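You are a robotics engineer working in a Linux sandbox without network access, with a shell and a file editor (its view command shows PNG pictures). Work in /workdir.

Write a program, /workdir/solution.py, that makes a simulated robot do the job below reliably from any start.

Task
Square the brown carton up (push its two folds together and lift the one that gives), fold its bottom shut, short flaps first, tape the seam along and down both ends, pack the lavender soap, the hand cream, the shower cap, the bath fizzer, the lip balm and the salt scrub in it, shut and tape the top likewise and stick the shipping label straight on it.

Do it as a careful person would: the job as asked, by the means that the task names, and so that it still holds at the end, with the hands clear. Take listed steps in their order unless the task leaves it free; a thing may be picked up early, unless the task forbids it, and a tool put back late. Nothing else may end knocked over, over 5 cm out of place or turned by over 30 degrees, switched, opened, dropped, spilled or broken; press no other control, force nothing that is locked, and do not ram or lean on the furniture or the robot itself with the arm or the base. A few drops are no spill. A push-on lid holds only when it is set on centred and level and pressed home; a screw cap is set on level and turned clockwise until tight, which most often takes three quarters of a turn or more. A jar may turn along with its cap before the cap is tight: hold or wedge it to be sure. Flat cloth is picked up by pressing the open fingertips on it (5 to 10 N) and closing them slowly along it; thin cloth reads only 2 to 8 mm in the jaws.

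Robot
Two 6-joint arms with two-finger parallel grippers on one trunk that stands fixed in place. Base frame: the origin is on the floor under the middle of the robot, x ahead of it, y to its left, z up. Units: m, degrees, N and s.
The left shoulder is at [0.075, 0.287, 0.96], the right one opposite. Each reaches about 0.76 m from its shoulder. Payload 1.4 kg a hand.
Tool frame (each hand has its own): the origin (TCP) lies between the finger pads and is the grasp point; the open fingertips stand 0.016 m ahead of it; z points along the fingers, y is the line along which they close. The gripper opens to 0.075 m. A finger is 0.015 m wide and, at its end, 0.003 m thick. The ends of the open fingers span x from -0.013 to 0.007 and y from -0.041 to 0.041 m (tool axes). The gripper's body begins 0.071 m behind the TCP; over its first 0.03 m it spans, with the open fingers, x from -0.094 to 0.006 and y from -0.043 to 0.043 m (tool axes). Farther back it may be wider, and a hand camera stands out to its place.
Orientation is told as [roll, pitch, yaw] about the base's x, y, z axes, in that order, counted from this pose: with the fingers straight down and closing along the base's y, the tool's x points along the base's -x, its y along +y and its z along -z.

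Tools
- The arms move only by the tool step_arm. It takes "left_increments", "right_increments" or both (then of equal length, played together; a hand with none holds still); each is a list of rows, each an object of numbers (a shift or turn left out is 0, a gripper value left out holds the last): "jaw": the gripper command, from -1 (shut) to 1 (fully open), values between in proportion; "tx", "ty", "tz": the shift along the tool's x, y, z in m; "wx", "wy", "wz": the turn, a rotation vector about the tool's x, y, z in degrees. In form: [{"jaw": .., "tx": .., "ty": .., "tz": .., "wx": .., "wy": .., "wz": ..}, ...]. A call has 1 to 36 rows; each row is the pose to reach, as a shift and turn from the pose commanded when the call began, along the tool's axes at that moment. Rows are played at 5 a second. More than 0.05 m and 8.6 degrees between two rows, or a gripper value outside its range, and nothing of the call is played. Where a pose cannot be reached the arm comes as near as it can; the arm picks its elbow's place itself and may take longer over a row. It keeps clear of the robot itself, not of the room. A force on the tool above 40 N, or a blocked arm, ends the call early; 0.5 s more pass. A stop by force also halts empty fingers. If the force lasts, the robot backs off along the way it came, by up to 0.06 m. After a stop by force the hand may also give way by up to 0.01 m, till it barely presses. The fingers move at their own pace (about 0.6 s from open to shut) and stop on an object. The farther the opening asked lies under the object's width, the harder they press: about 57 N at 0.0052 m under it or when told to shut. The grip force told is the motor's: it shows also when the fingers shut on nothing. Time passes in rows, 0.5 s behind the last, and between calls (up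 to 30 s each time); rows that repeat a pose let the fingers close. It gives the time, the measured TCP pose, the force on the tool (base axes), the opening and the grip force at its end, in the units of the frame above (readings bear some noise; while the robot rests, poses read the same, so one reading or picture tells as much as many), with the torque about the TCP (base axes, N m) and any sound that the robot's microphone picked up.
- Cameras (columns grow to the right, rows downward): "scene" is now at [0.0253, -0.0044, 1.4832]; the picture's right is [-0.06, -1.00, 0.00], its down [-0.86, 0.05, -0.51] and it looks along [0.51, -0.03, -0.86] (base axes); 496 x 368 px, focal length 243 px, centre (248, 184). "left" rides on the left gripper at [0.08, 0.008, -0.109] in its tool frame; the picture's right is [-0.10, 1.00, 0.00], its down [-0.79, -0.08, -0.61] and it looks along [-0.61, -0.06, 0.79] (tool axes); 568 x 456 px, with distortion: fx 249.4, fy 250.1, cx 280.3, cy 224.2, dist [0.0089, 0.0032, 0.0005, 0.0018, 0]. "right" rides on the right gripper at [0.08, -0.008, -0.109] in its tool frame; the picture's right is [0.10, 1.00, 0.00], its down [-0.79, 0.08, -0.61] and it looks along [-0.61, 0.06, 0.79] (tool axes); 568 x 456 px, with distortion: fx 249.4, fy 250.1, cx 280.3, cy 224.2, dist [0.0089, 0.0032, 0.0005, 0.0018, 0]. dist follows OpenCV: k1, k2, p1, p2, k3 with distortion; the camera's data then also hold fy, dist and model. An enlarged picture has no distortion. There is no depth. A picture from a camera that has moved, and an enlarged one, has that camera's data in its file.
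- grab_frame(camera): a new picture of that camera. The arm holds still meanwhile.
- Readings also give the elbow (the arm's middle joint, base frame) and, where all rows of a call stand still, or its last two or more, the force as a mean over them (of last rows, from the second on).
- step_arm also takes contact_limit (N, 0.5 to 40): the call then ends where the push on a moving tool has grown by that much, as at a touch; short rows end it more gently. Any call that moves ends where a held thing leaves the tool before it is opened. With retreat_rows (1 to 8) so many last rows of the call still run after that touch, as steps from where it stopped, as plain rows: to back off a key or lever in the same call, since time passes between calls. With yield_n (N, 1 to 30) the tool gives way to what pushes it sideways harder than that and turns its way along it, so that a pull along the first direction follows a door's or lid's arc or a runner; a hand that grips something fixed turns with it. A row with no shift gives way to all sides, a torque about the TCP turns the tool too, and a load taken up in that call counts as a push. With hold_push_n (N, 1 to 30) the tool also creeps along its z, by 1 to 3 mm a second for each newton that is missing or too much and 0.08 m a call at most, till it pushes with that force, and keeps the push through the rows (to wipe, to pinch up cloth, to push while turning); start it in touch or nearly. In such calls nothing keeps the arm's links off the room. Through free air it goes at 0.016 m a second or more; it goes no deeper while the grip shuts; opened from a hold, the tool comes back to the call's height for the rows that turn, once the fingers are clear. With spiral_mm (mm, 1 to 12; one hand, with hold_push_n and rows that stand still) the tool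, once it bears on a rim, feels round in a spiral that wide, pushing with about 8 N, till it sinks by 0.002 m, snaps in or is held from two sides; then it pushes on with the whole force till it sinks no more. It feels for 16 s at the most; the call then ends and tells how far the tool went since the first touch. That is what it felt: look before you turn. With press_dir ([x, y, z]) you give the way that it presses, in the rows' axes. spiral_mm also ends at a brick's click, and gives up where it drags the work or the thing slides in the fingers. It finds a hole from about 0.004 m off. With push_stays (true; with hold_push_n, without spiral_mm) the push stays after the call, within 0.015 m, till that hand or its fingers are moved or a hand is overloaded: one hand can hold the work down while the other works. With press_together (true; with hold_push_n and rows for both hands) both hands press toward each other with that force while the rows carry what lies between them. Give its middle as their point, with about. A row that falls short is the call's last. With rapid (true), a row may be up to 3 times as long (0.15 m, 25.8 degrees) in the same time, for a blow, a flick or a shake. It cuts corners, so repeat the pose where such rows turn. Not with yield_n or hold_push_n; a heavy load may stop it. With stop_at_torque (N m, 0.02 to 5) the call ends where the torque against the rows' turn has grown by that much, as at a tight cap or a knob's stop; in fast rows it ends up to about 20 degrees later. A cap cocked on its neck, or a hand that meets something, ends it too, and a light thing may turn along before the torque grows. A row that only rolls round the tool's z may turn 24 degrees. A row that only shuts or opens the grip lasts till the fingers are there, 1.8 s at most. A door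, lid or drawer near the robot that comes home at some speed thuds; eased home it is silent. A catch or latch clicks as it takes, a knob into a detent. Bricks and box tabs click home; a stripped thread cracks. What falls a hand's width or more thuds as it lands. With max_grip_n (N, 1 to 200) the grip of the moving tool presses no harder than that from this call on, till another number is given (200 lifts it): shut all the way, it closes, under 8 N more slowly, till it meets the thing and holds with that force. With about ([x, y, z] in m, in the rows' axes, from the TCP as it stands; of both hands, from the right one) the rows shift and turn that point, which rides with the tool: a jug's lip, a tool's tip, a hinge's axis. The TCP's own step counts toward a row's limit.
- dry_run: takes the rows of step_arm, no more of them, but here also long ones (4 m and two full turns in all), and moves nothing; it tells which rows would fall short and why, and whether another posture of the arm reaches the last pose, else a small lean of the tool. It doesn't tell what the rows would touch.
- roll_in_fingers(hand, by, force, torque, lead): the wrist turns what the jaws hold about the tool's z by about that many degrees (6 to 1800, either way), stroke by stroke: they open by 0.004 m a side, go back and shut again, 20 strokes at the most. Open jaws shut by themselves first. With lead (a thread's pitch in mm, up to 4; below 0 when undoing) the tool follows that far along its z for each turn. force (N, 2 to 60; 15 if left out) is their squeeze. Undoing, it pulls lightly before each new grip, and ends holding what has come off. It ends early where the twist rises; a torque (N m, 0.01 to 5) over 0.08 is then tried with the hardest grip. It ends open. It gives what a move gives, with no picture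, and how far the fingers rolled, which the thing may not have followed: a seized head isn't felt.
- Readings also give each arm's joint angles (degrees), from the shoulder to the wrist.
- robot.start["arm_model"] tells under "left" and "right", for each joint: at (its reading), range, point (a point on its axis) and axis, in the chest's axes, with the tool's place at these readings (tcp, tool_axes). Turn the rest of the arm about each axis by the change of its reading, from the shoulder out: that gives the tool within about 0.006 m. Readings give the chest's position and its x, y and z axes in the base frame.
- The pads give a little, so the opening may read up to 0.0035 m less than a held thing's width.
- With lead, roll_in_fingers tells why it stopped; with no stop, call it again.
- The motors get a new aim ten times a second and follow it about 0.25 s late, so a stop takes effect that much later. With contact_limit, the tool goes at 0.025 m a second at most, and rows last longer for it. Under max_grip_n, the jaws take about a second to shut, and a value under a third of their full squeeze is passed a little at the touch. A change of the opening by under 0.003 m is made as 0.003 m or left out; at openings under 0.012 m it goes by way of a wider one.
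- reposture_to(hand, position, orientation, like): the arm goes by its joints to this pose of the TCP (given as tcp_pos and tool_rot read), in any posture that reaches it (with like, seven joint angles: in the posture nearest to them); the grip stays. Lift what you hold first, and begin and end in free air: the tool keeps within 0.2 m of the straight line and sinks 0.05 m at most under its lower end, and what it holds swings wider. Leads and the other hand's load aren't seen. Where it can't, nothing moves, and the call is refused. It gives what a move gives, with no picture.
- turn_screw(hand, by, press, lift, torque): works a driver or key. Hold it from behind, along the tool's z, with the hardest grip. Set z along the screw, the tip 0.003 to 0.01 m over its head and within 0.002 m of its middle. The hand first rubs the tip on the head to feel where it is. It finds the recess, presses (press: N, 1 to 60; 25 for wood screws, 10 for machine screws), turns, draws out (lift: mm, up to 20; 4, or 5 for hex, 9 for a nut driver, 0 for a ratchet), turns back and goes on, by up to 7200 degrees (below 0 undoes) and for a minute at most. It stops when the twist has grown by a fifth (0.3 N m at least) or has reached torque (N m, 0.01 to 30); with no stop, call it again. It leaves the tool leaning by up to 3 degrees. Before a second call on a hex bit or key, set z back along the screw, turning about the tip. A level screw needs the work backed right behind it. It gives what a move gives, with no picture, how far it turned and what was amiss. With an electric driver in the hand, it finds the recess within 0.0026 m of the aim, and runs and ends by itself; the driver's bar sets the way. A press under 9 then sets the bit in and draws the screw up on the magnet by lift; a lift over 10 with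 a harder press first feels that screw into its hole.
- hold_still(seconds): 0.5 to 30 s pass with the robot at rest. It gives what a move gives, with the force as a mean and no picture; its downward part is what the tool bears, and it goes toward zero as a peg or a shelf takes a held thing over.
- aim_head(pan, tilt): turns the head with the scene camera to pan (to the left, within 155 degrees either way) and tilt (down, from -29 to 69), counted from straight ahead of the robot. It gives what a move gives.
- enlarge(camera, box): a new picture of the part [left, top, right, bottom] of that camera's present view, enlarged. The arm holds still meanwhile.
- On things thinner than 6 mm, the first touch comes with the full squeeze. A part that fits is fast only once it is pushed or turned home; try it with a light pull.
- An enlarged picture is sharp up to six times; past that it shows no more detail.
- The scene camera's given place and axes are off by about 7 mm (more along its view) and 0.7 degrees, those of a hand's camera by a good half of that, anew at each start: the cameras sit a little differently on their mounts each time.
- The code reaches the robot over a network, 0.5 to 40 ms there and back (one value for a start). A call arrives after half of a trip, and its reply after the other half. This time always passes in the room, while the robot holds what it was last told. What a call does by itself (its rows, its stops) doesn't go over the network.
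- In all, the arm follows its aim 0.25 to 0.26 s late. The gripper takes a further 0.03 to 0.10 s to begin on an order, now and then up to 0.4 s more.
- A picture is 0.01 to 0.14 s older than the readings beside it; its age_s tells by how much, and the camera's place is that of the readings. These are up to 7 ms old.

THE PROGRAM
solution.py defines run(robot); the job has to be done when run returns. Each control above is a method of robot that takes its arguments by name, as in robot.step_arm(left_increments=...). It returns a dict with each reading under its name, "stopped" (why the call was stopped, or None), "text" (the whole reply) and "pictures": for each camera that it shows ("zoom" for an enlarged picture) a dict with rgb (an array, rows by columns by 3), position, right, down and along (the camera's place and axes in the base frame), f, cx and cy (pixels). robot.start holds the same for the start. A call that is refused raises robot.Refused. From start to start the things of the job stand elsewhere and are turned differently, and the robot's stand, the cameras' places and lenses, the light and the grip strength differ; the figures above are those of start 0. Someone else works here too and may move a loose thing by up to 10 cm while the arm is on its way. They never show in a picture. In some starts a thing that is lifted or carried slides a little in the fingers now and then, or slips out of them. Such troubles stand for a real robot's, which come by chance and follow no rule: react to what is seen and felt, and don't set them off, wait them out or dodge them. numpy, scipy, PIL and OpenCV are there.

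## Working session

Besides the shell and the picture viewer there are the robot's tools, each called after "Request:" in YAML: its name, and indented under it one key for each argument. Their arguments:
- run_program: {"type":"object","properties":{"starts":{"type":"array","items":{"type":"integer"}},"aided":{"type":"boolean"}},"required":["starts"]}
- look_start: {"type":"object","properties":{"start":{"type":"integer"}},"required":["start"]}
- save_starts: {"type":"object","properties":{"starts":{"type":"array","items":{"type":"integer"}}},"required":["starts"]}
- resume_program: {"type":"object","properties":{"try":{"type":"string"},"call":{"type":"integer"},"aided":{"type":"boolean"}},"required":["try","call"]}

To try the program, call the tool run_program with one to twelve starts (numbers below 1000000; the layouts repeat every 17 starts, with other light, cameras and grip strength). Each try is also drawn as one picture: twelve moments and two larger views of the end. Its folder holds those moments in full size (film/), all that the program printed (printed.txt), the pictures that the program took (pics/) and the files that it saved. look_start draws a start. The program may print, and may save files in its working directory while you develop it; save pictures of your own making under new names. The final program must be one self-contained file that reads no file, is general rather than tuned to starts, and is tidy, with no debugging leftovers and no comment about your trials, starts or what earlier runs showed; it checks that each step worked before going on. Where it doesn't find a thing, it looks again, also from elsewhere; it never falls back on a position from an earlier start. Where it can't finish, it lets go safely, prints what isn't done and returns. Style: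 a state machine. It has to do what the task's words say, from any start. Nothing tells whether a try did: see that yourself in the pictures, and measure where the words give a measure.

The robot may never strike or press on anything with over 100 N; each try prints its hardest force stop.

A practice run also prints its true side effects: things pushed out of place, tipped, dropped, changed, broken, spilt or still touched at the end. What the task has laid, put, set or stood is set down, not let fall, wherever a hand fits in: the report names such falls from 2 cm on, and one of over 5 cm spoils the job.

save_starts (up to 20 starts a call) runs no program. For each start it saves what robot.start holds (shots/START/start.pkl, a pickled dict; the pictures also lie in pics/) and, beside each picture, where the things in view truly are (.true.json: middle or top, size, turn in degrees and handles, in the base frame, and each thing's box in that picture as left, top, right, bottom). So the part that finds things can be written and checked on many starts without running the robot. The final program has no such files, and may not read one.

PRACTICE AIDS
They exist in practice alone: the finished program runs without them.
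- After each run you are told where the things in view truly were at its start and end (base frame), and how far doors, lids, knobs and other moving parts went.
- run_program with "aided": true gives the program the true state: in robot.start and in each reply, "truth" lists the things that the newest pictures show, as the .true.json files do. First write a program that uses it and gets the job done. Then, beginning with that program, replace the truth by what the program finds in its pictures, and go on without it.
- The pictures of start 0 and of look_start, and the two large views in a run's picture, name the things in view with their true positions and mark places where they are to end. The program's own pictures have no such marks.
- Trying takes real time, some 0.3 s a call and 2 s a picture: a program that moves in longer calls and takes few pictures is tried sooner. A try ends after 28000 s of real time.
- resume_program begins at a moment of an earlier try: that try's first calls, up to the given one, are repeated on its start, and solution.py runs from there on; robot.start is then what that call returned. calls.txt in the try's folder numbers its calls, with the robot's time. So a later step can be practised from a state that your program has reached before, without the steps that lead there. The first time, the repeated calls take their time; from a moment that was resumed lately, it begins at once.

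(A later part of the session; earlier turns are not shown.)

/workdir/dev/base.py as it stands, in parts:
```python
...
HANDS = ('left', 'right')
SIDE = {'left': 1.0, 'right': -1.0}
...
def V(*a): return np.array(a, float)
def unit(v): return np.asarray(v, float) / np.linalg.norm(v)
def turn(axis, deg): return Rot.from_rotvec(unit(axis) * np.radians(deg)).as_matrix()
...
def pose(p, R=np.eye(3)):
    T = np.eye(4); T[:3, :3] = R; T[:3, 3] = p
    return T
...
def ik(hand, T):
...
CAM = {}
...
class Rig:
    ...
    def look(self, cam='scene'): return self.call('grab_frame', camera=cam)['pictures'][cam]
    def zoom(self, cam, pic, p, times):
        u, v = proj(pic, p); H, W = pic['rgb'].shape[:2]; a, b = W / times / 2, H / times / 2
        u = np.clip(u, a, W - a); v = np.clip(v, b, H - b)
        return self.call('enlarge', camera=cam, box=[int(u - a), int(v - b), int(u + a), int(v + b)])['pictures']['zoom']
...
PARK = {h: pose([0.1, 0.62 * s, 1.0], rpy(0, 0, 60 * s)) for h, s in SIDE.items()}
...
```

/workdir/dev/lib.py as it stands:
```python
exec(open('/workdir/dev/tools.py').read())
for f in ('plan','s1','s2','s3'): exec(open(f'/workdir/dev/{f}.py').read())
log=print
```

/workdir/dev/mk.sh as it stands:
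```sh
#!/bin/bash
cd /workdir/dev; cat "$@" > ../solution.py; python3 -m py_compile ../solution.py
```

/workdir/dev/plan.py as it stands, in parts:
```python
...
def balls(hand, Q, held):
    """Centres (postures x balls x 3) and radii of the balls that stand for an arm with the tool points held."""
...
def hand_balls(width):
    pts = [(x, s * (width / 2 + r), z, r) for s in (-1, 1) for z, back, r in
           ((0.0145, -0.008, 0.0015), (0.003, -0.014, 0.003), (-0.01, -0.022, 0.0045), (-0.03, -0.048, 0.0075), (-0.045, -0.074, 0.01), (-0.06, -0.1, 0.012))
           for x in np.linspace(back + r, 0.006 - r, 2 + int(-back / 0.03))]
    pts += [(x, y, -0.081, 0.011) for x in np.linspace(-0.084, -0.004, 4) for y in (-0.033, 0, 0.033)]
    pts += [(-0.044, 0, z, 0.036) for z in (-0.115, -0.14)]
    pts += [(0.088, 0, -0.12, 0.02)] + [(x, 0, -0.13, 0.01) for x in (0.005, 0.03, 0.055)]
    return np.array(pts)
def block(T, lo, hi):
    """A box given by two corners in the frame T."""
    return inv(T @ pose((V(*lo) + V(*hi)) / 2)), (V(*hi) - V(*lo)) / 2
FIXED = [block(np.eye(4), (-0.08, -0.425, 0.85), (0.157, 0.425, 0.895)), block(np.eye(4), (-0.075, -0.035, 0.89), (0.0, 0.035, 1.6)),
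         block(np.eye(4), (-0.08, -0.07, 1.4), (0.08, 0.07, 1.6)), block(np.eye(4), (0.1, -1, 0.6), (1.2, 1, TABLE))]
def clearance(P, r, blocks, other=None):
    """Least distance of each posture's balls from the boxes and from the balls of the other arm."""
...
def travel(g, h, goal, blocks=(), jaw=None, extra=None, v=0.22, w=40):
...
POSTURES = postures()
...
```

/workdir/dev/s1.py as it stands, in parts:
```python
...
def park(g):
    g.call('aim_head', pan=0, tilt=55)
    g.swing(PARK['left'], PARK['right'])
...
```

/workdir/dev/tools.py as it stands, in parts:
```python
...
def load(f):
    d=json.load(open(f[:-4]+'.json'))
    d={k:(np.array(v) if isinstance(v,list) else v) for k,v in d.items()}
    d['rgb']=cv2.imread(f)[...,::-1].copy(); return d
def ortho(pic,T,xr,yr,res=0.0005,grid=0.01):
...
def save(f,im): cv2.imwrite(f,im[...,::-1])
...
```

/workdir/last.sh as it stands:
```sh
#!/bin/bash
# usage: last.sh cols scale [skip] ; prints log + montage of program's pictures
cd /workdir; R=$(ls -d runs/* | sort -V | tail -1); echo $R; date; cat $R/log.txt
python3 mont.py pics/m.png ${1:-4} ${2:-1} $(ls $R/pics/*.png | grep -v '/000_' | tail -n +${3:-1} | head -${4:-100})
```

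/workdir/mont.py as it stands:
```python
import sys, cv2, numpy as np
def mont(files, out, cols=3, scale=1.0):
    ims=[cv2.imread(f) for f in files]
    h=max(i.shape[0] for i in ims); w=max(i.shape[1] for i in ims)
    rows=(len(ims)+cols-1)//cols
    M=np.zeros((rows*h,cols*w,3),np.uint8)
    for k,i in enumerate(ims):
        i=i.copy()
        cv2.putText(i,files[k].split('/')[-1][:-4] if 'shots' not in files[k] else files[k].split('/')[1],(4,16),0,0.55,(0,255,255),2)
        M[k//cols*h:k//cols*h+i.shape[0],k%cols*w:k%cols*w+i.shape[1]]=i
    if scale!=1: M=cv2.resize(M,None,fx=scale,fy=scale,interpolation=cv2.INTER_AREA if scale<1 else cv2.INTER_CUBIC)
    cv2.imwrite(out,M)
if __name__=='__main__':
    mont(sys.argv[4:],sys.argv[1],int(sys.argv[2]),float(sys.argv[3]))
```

```bash
cd /workdir/dev
cat > e20.py <<'E'
def run(robot):
    g=Rig(robot); park(g); rng=np.random.default_rng(2); data=[]
    def keep(kind,pic): data.append((kind,{k:v for k,v in pic.items()},g.fresh,{k:v for k,v in g.last.items() if k not in ('pictures','truth','text')}))
    pic=g.look(); keep('scene',pic)
    for p in ((.4,.45),(.45,.1),(.4,-.3),(.6,.2)): keep('zoom',g.zoom('scene',pic,V(*p,.75),2.5))
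    low=[block(np.eye(4),(0.1,-1,0.6),(1.2,1,0.84)),block(np.eye(4),(0.62,-1,0.6),(1.2,1,1.1))]
    for h in HANDS:
        n=0
        while n<36:
            T=pose([rng.uniform(.22,.55),SIDE[h]*rng.uniform(-.1,0.4),rng.uniform(.87,1.12)],POSTURES[rng.integers(len(POSTURES))])
            q,room=ik(h,T)
            if room<8 or clearance(*balls(h,q,hand_balls(0.075)),FIXED+low)[0]<0.03: continue
            K=T@CAM[h]; d=K[:3,:3]@unit(V(0,-0.3,1))
            if d[2]>-0.45: continue
            hit=K[:3,3]+d*(0.74-K[2,3])/d[2]
            if not(0.3<hit[0]<0.7 and -0.4<hit[1]<0.4): continue
            travel(g,h,T,low); n+=1; keep(h,g.look(h))
        travel(g,h,PARK[h],low)
    pickle.dump(data,open('cal.pkl','wb'))
E
./mk.sh base.py plan.py s1.py s2.py s3.py e20.py
```

```text
(no output)
```

Request:
run_program:
  starts: [11,28]
  aided: true

```text
start 11: the program ran to its end; ended at 277 s after 153 calls; force stops 0; side effects: none; picture: runs/035_start11/film.png
truly, at the start (base frame, m): lavender soap middle [0.336, -0.424, 0.758], turned -1.0 degrees; brown carton inside top [0.382, 0.14, 0.818], turned -79.0 degrees; hand cream middle [0.356, -0.34, 0.759], turned -7.0 degrees; shower cap middle [0.342, -0.254, 0.757], turned -1.0 degrees; bath fizzer middle [0.457, -0.262, 0.762], turned -7.0 degrees; lip balm middle [0.459, -0.347, 0.754], turned -4.0 degrees; salt scrub middle [0.441, -0.428, 0.762], turned -4.0 degrees; shipping label middle [0.589, 0.221, 0.815], turned -99.0 degrees; brown carton front bottom flap middle [0.339, 0.132, 0.742], turned to 0.0 degrees (shut 90.0, open 0.0); brown carton back bottom flap middle [0.367, -0.015, 0.751], turned to 0.0 degrees (shut 90.0, open 0.0); brown carton left bottom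 flap middle [0.336, 0.167, 0.748], turned to 0.0 degrees (shut 90.0, open 0.0); brown carton right bottom flap middle [0.377, -0.049, 0.744], turned to -0.0 degrees (shut 90.0, open 0.0); gift tray middle [0.391, -0.342, 0.745], turned -4.0 degrees; brown carton back wall middle [0.454, 0.001, 0.751], turned to 178.0 degrees (shut 90.0, open 0.0); brown carton left wall middle [0.419, 0.183, 0.748], turned to 2.0 degrees (shut 90.0, open 0.0); brown carton right wall middle [0.461, -0.034, 0.744], turned to 2.0 degrees (shut 90.0, open 0.0)
truly, at the end (base frame, m): brown carton middle [0.426, 0.148, 0.742], turned -79.0 degrees; lavender soap middle [0.336, -0.424, 0.758], turned -1.0 degrees; brown carton inside top [0.382, 0.14, 0.818], turned -79.0 degrees; hand cream middle [0.356, -0.34, 0.759], turned -7.0 degrees; shower cap middle [0.342, -0.254, 0.757], turned -1.0 degrees; bath fizzer middle [0.457, -0.262, 0.762], turned -7.0 degrees; lip balm middle [0.459, -0.347, 0.754], turned -4.0 degrees; salt scrub middle [0.441, -0.428, 0.762], turned -4.0 degrees; shipping label middle [0.589, 0.221, 0.815], turned -99.0 degrees
truly, parts that move: brown carton front bottom flap turns from 90 (shut) to 0 (open) degrees: 0 at the start, 0 to 0 on the way, 0 at the end; brown carton back bottom flap turns from 90 (shut) to 0 (open) degrees: 0 at the start, 0 to 0 on the way, 0 at the end; brown carton left bottom flap turns from 90 (shut) to 0 (open) degrees: 0 at the start, 0 to 0 on the way, 0 at the end; brown carton right bottom flap turns from 90 (shut) to 0 (open) degrees: -0 at the start, -0 to -0 on the way, -0 at the end; brown carton back wall turns from 90 (shut) to 0 (open) degrees: 178 at the start, 178 to 178 on the way, 178 at the end; brown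 carton left wall turns from 90 (shut) to 0 (open) degrees: 2 at the start, 2 to 2 on the way, 2 at the end; brown carton right wall turns from 90 (shut) to 0 (open) degrees: 2 at the start, 2 to 2 on the way, 2 at the end; brown carton left top flap turns from 90 (shut) to 0 (open) degrees: 0 at the start, 0 to 0 on the way, 0 at the end

start 28: the program ran to its end; ended at 275 s after 153 calls; force stops 0; side effects: none; picture: runs/035_start28/film.png
truly, at the start (base frame, m): lavender soap middle [0.336, -0.424, 0.758], turned -1.0 degrees; brown carton inside top [0.382, 0.14, 0.818], turned -79.0 degrees; hand cream middle [0.356, -0.34, 0.759], turned -7.0 degrees; shower cap middle [0.342, -0.254, 0.757], turned -1.0 degrees; bath fizzer middle [0.457, -0.262, 0.762], turned -7.0 degrees; lip balm middle [0.459, -0.347, 0.754], turned -4.0 degrees; salt scrub middle [0.441, -0.428, 0.762], turned -4.0 degrees; shipping label middle [0.589, 0.221, 0.815], turned -99.0 degrees; brown carton front bottom flap middle [0.339, 0.132, 0.742], turned to 0.0 degrees (shut 90.0, open 0.0); brown carton left bottom flap middle [0.336, 0.167, 0.748], turned to 0.0 degrees (shut 90.0, open 0.0); brown carton back bottom flap middle [0.367, -0.015, 0.751], turned to 0.0 degrees (shut 90.0, open 0.0); brown carton left wall middle [0.419, 0.183, 0.748], turned to 2.0 degrees (shut 90.0, open 0.0); brown carton back wall middle [0.454, 0.001, 0.751], turned to 178.0 degrees (shut 90.0, open 0.0); brown carton right bottom flap middle [0.377, -0.049, 0.744], turned to -0.0 degrees (shut 90.0, open 0.0); brown carton right wall middle [0.461, -0.034, 0.744], turned to 2.0 degrees (shut 90.0, open 0.0); brown carton left top flap middle [0.503, 0.199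, 0.748], turned to 0.0 degrees (shut 90.0, open 0.0)
truly, at the end (base frame, m): brown carton middle [0.426, 0.148, 0.742], turned -79.0 degrees; lavender soap middle [0.336, -0.424, 0.758], turned -1.0 degrees; brown carton inside top [0.382, 0.14, 0.818], turned -79.0 degrees; hand cream middle [0.356, -0.34, 0.759], turned -7.0 degrees; shower cap middle [0.342, -0.254, 0.757], turned -1.0 degrees; bath fizzer middle [0.457, -0.262, 0.762], turned -7.0 degrees; lip balm middle [0.459, -0.347, 0.754], turned -4.0 degrees; salt scrub middle [0.441, -0.428, 0.762], turned -4.0 degrees; shipping label middle [0.589, 0.221, 0.815], turned -99.0 degrees
truly, parts that move: brown carton front bottom flap turns from 90 (shut) to 0 (open) degrees: 0 at the start, 0 to 0 on the way, 0 at the end; brown carton left bottom flap turns from 90 (shut) to 0 (open) degrees: 0 at the start, 0 to 0 on the way, 0 at the end; brown carton back bottom flap turns from 90 (shut) to 0 (open) degrees: 0 at the start, 0 to 0 on the way, 0 at the end; brown carton left wall turns from 90 (shut) to 0 (open) degrees: 2 at the start, 2 to 2 on the way, 2 at the end; brown carton back wall turns from 90 (shut) to 0 (open) degrees: 178 at the start, 178 to 178 on the way, 178 at the end; brown carton right bottom flap turns from 90 (shut) to 0 (open) degrees: -0 at the start, -0 to -0 on the way, -0 at the end; brown carton right wall turns from 90 (shut) to 0 (open) degrees: 2 at the start, 2 to 2 on the way, 2 at the end; brown carton left top flap turns from 90 (shut) to 0 (open) degrees: 0 at the start, 0 to 0 on the way, 0 at the end
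```

```bash
cd /workdir; ./last.sh 5 0.55 6 15 | grep -v 'travel'; python3 - <<'E'
import pickle,glob
D=pickle.load(open(sorted(glob.glob('/workdir/runs/*/cal.pkl'))[-1],'rb'))
k,p,t,r=D[45]; print(k,{a:b for a,b in p.items() if a!='rgb'}); print([(x['name'],x.get('box')) for x in t])
E
```

```text
runs/035_start28
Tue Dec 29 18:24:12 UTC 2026
right {'position': array([ 0.3122, -0.0604,  0.9716]), 'right': array([ 0.814 ,  0.5798, -0.0343]), 'down': array([ 0.2448, -0.289 ,  0.9255]), 'along': array([ 0.5267, -0.7618, -0.3772]), 'f': 249.4, 'cx': 280.3, 'cy': 224.2, 'fy': 250.1, 'dist': array([0.0089, 0.0032, 0.0005, 0.0018, 0.    ]), 'model': 'radial', 'age_s': 0.028}
[('brown carton', None), ('lavender soap', None), ('brown carton inside', None), ('hand cream', None), ('shower cap', None), ('bath fizzer', None), ('lip balm', None), ('salt scrub', None), ('shipping label', None), ('brown carton back bottom flap', None), ('brown carton back wall', None), ('gift tray', None), ('brown carton back top flap', None), ('brown carton front bottom flap', None), ('brown carton left bottom flap', None), ('brown carton left wall', None)]
```

View /workdir/pics/m.png

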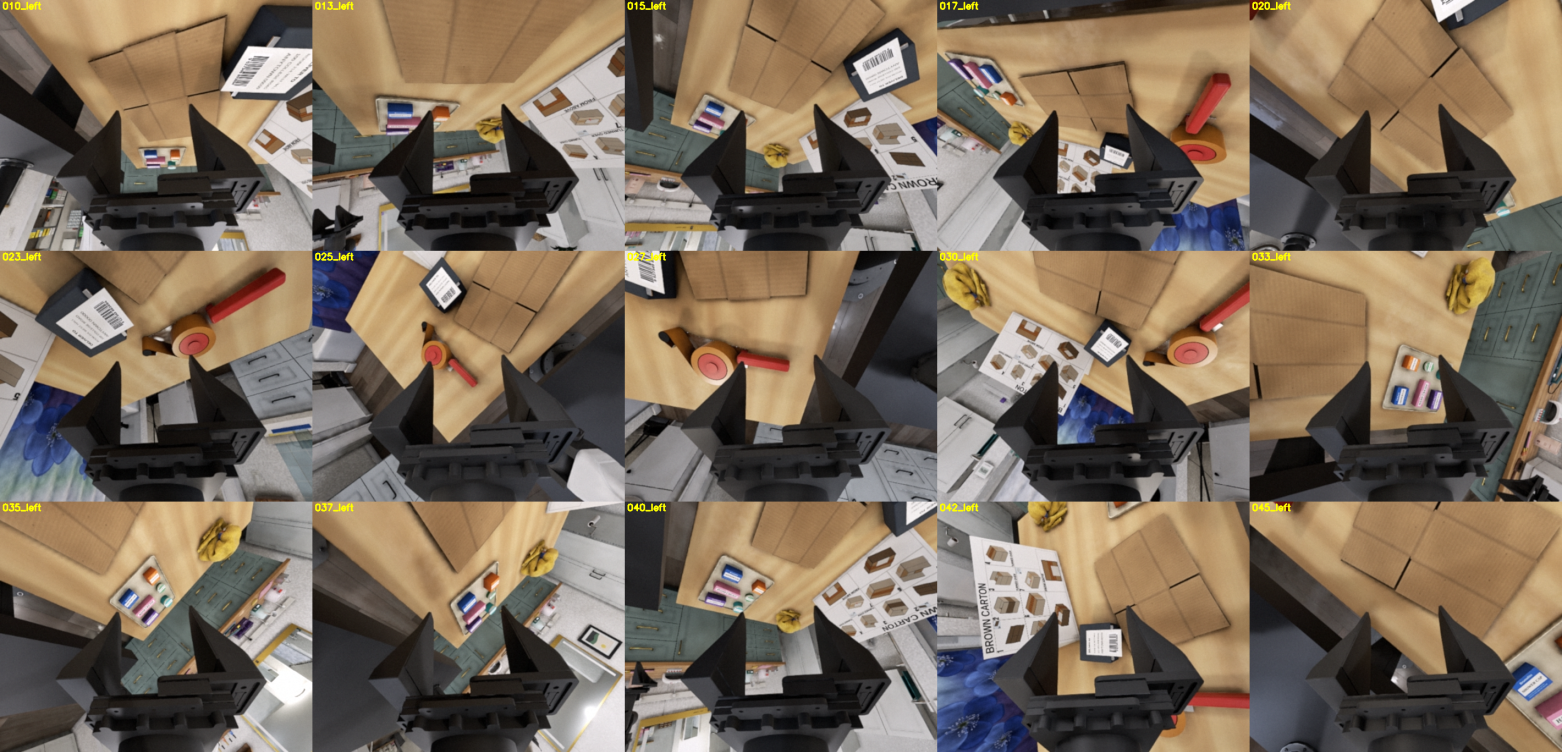

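```bash
cd /workdir/dev
cat > c1.py <<'E'
exec(open('/workdir/dev/lib.py').read())
D=pickle.load(open('/workdir/runs/035_start11/cal.pkl','rb'))
p=D[0][1]; print({k:v for k,v in p.items() if k!='rgb'})
im=ortho(p,pose([0,0,0.74],turn(Z,-90)),(-0.8,0.85),(0.1,0.95),res=0.00125,grid=0.02)
save('/workdir/pics/m.png',im)
E
python3 c1.py
```

```text
{'position': array([0.0307, 0.0001, 1.4888]), 'right': array([ 0.0006, -1.    ,  0.    ]), 'down': array([-0.8197, -0.0005, -0.5728]), 'along': array([ 0.5728,  0.0003, -0.8197]), 'f': 239.0, 'cx': 248.0, 'cy': 184.0, 'age_s': 0.093}
```

View /workdir/pics/m.png

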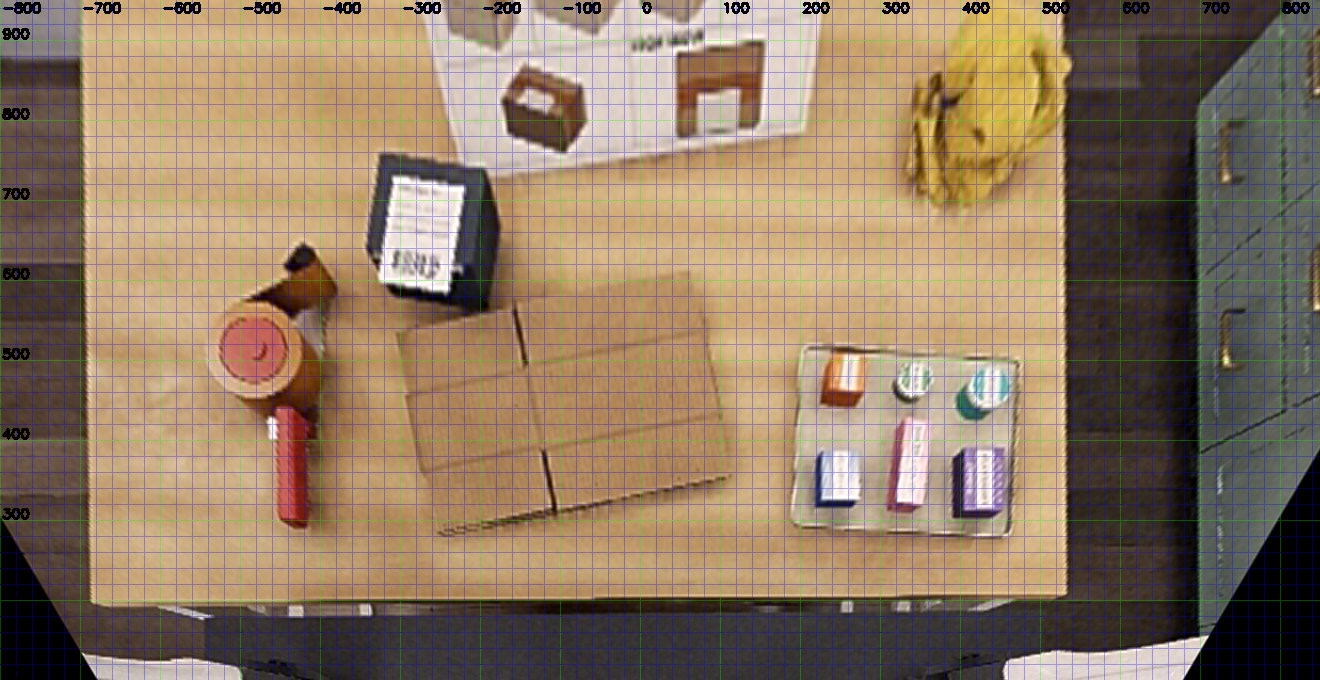

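```bash
cd /workdir/dev; ls -la; wc -l *.py; nproc; free -g
```

```text
total 196
drwxr-xr-x 2 agent agent  4096 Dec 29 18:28 .
drwxr-xr-x 8 agent agent  4096 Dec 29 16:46 ..
-rw-r--r-- 1 agent agent 12651 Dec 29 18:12 base.py
-rw-r--r-- 1 agent agent   277 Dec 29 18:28 c1.py
-rw-r--r-- 1 agent agent   706 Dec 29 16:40 e1.py
-rw-r--r-- 1 agent agent   282 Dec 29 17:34 e10.py
-rw-r--r-- 1 agent agent   716 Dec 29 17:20 e11.py
-rw-r--r-- 1 agent agent   184 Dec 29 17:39 e12.py
-rw-r--r-- 1 agent agent   190 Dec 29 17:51 e13.py
-rw-r--r-- 1 agent agent   354 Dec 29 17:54 e14.py
-rw-r--r-- 1 agent agent   145 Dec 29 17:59 e15.py
-rw-r--r-- 1 agent agent   755 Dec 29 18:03 e16.py
-rw-r--r-- 1 agent agent  1846 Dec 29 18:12 e17.py
-rw-r--r-- 1 agent agent  1658 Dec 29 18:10 e18.py
-rw-r--r-- 1 agent agent  1121 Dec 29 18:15 e19.py
-rw-r--r-- 1 agent agent  1165 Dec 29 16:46 e2.py
-rw-r--r-- 1 agent agent  1098 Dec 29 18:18 e20.py
-rw-r--r-- 1 agent agent   812 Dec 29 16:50 e3.py
-rw-r--r-- 1 agent agent  1315 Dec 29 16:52 e4.py
-rw-r--r-- 1 agent agent   919 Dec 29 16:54 e5.py
-rw-r--r-- 1 agent agent  2201 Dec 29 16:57 e6.py
-rw-r--r-- 1 agent agent  1272 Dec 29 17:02 e7.py
-rw-r--r-- 1 agent agent  1300 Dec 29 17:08 e8.py
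-rw-r--r-- 1 agent agent   796 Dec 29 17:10 e9.py
-rw-r--r-- 1 agent agent   982 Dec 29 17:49 fastik.py
-rw-r--r-- 1 agent agent  1233 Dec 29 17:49 k1.py
-rw-r--r-- 1 agent agent   413 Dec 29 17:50 k2.py
-rw-r--r-- 1 agent agent  1024 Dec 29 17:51 k3.py
-rw-r--r-- 1 agent agent   447 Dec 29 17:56 k4.py
-rw-r--r-- 1 agent agent   275 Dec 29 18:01 k5.py
-rw-r--r-- 1 agent agent  1040 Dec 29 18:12 k6.py
-rw-r--r-- 1 agent agent   791 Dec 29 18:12 k7.py
-rw-r--r-- 1 agent agent   631 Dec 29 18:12 k8.py
-rw-r--r-- 1 agent agent   129 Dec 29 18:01 lib.py
-rwxr-xr-x 1 agent agent    93 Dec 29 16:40 mk.sh
-rw-r--r-- 1 agent agent  9729 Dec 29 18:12 plan.py
-rw-r--r-- 1 agent agent  7285 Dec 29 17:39 s1.py
-rw-r--r-- 1 agent agent  1677 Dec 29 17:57 s2.py
-rw-r--r-- 1 agent agent  2243 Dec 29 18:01 s3.py
-rw-r--r-- 1 agent agent   399 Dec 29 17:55 t1.py
-rw-r--r-- 1 agent agent  1543 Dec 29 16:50 tools.py
  210 base.py
    5 c1.py
   14 e1.py
    7 e10.py
   14 e11.py
    4 e12.py
    4 e13.py
    8 e14.py
    3 e15.py
   12 e16.py
   29 e17.py
   27 e18.py
   16 e19.py
   22 e2.py
   19 e20.py
   12 e3.py
   24 e4.py
   16 e5.py
   39 e6.py
   22 e7.py
   23 e8.py
   14 e9.py
   14 fastik.py
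   22 k1.py
    7 k2.py
   23 k3.py
    9 k4.py
    5 k5.py
   13 k6.py
   13 k7.py
   12 k8.py
    3 lib.py
  144 plan.py
  116 s1.py
   26 s2.py
   35 s3.py
    7 t1.py
   29 tools.py
 1022 total
2
               total        used        free      shared  buff/cache   available
Mem:               3           0           3           0           0           3
Swap:              0           0           0
```

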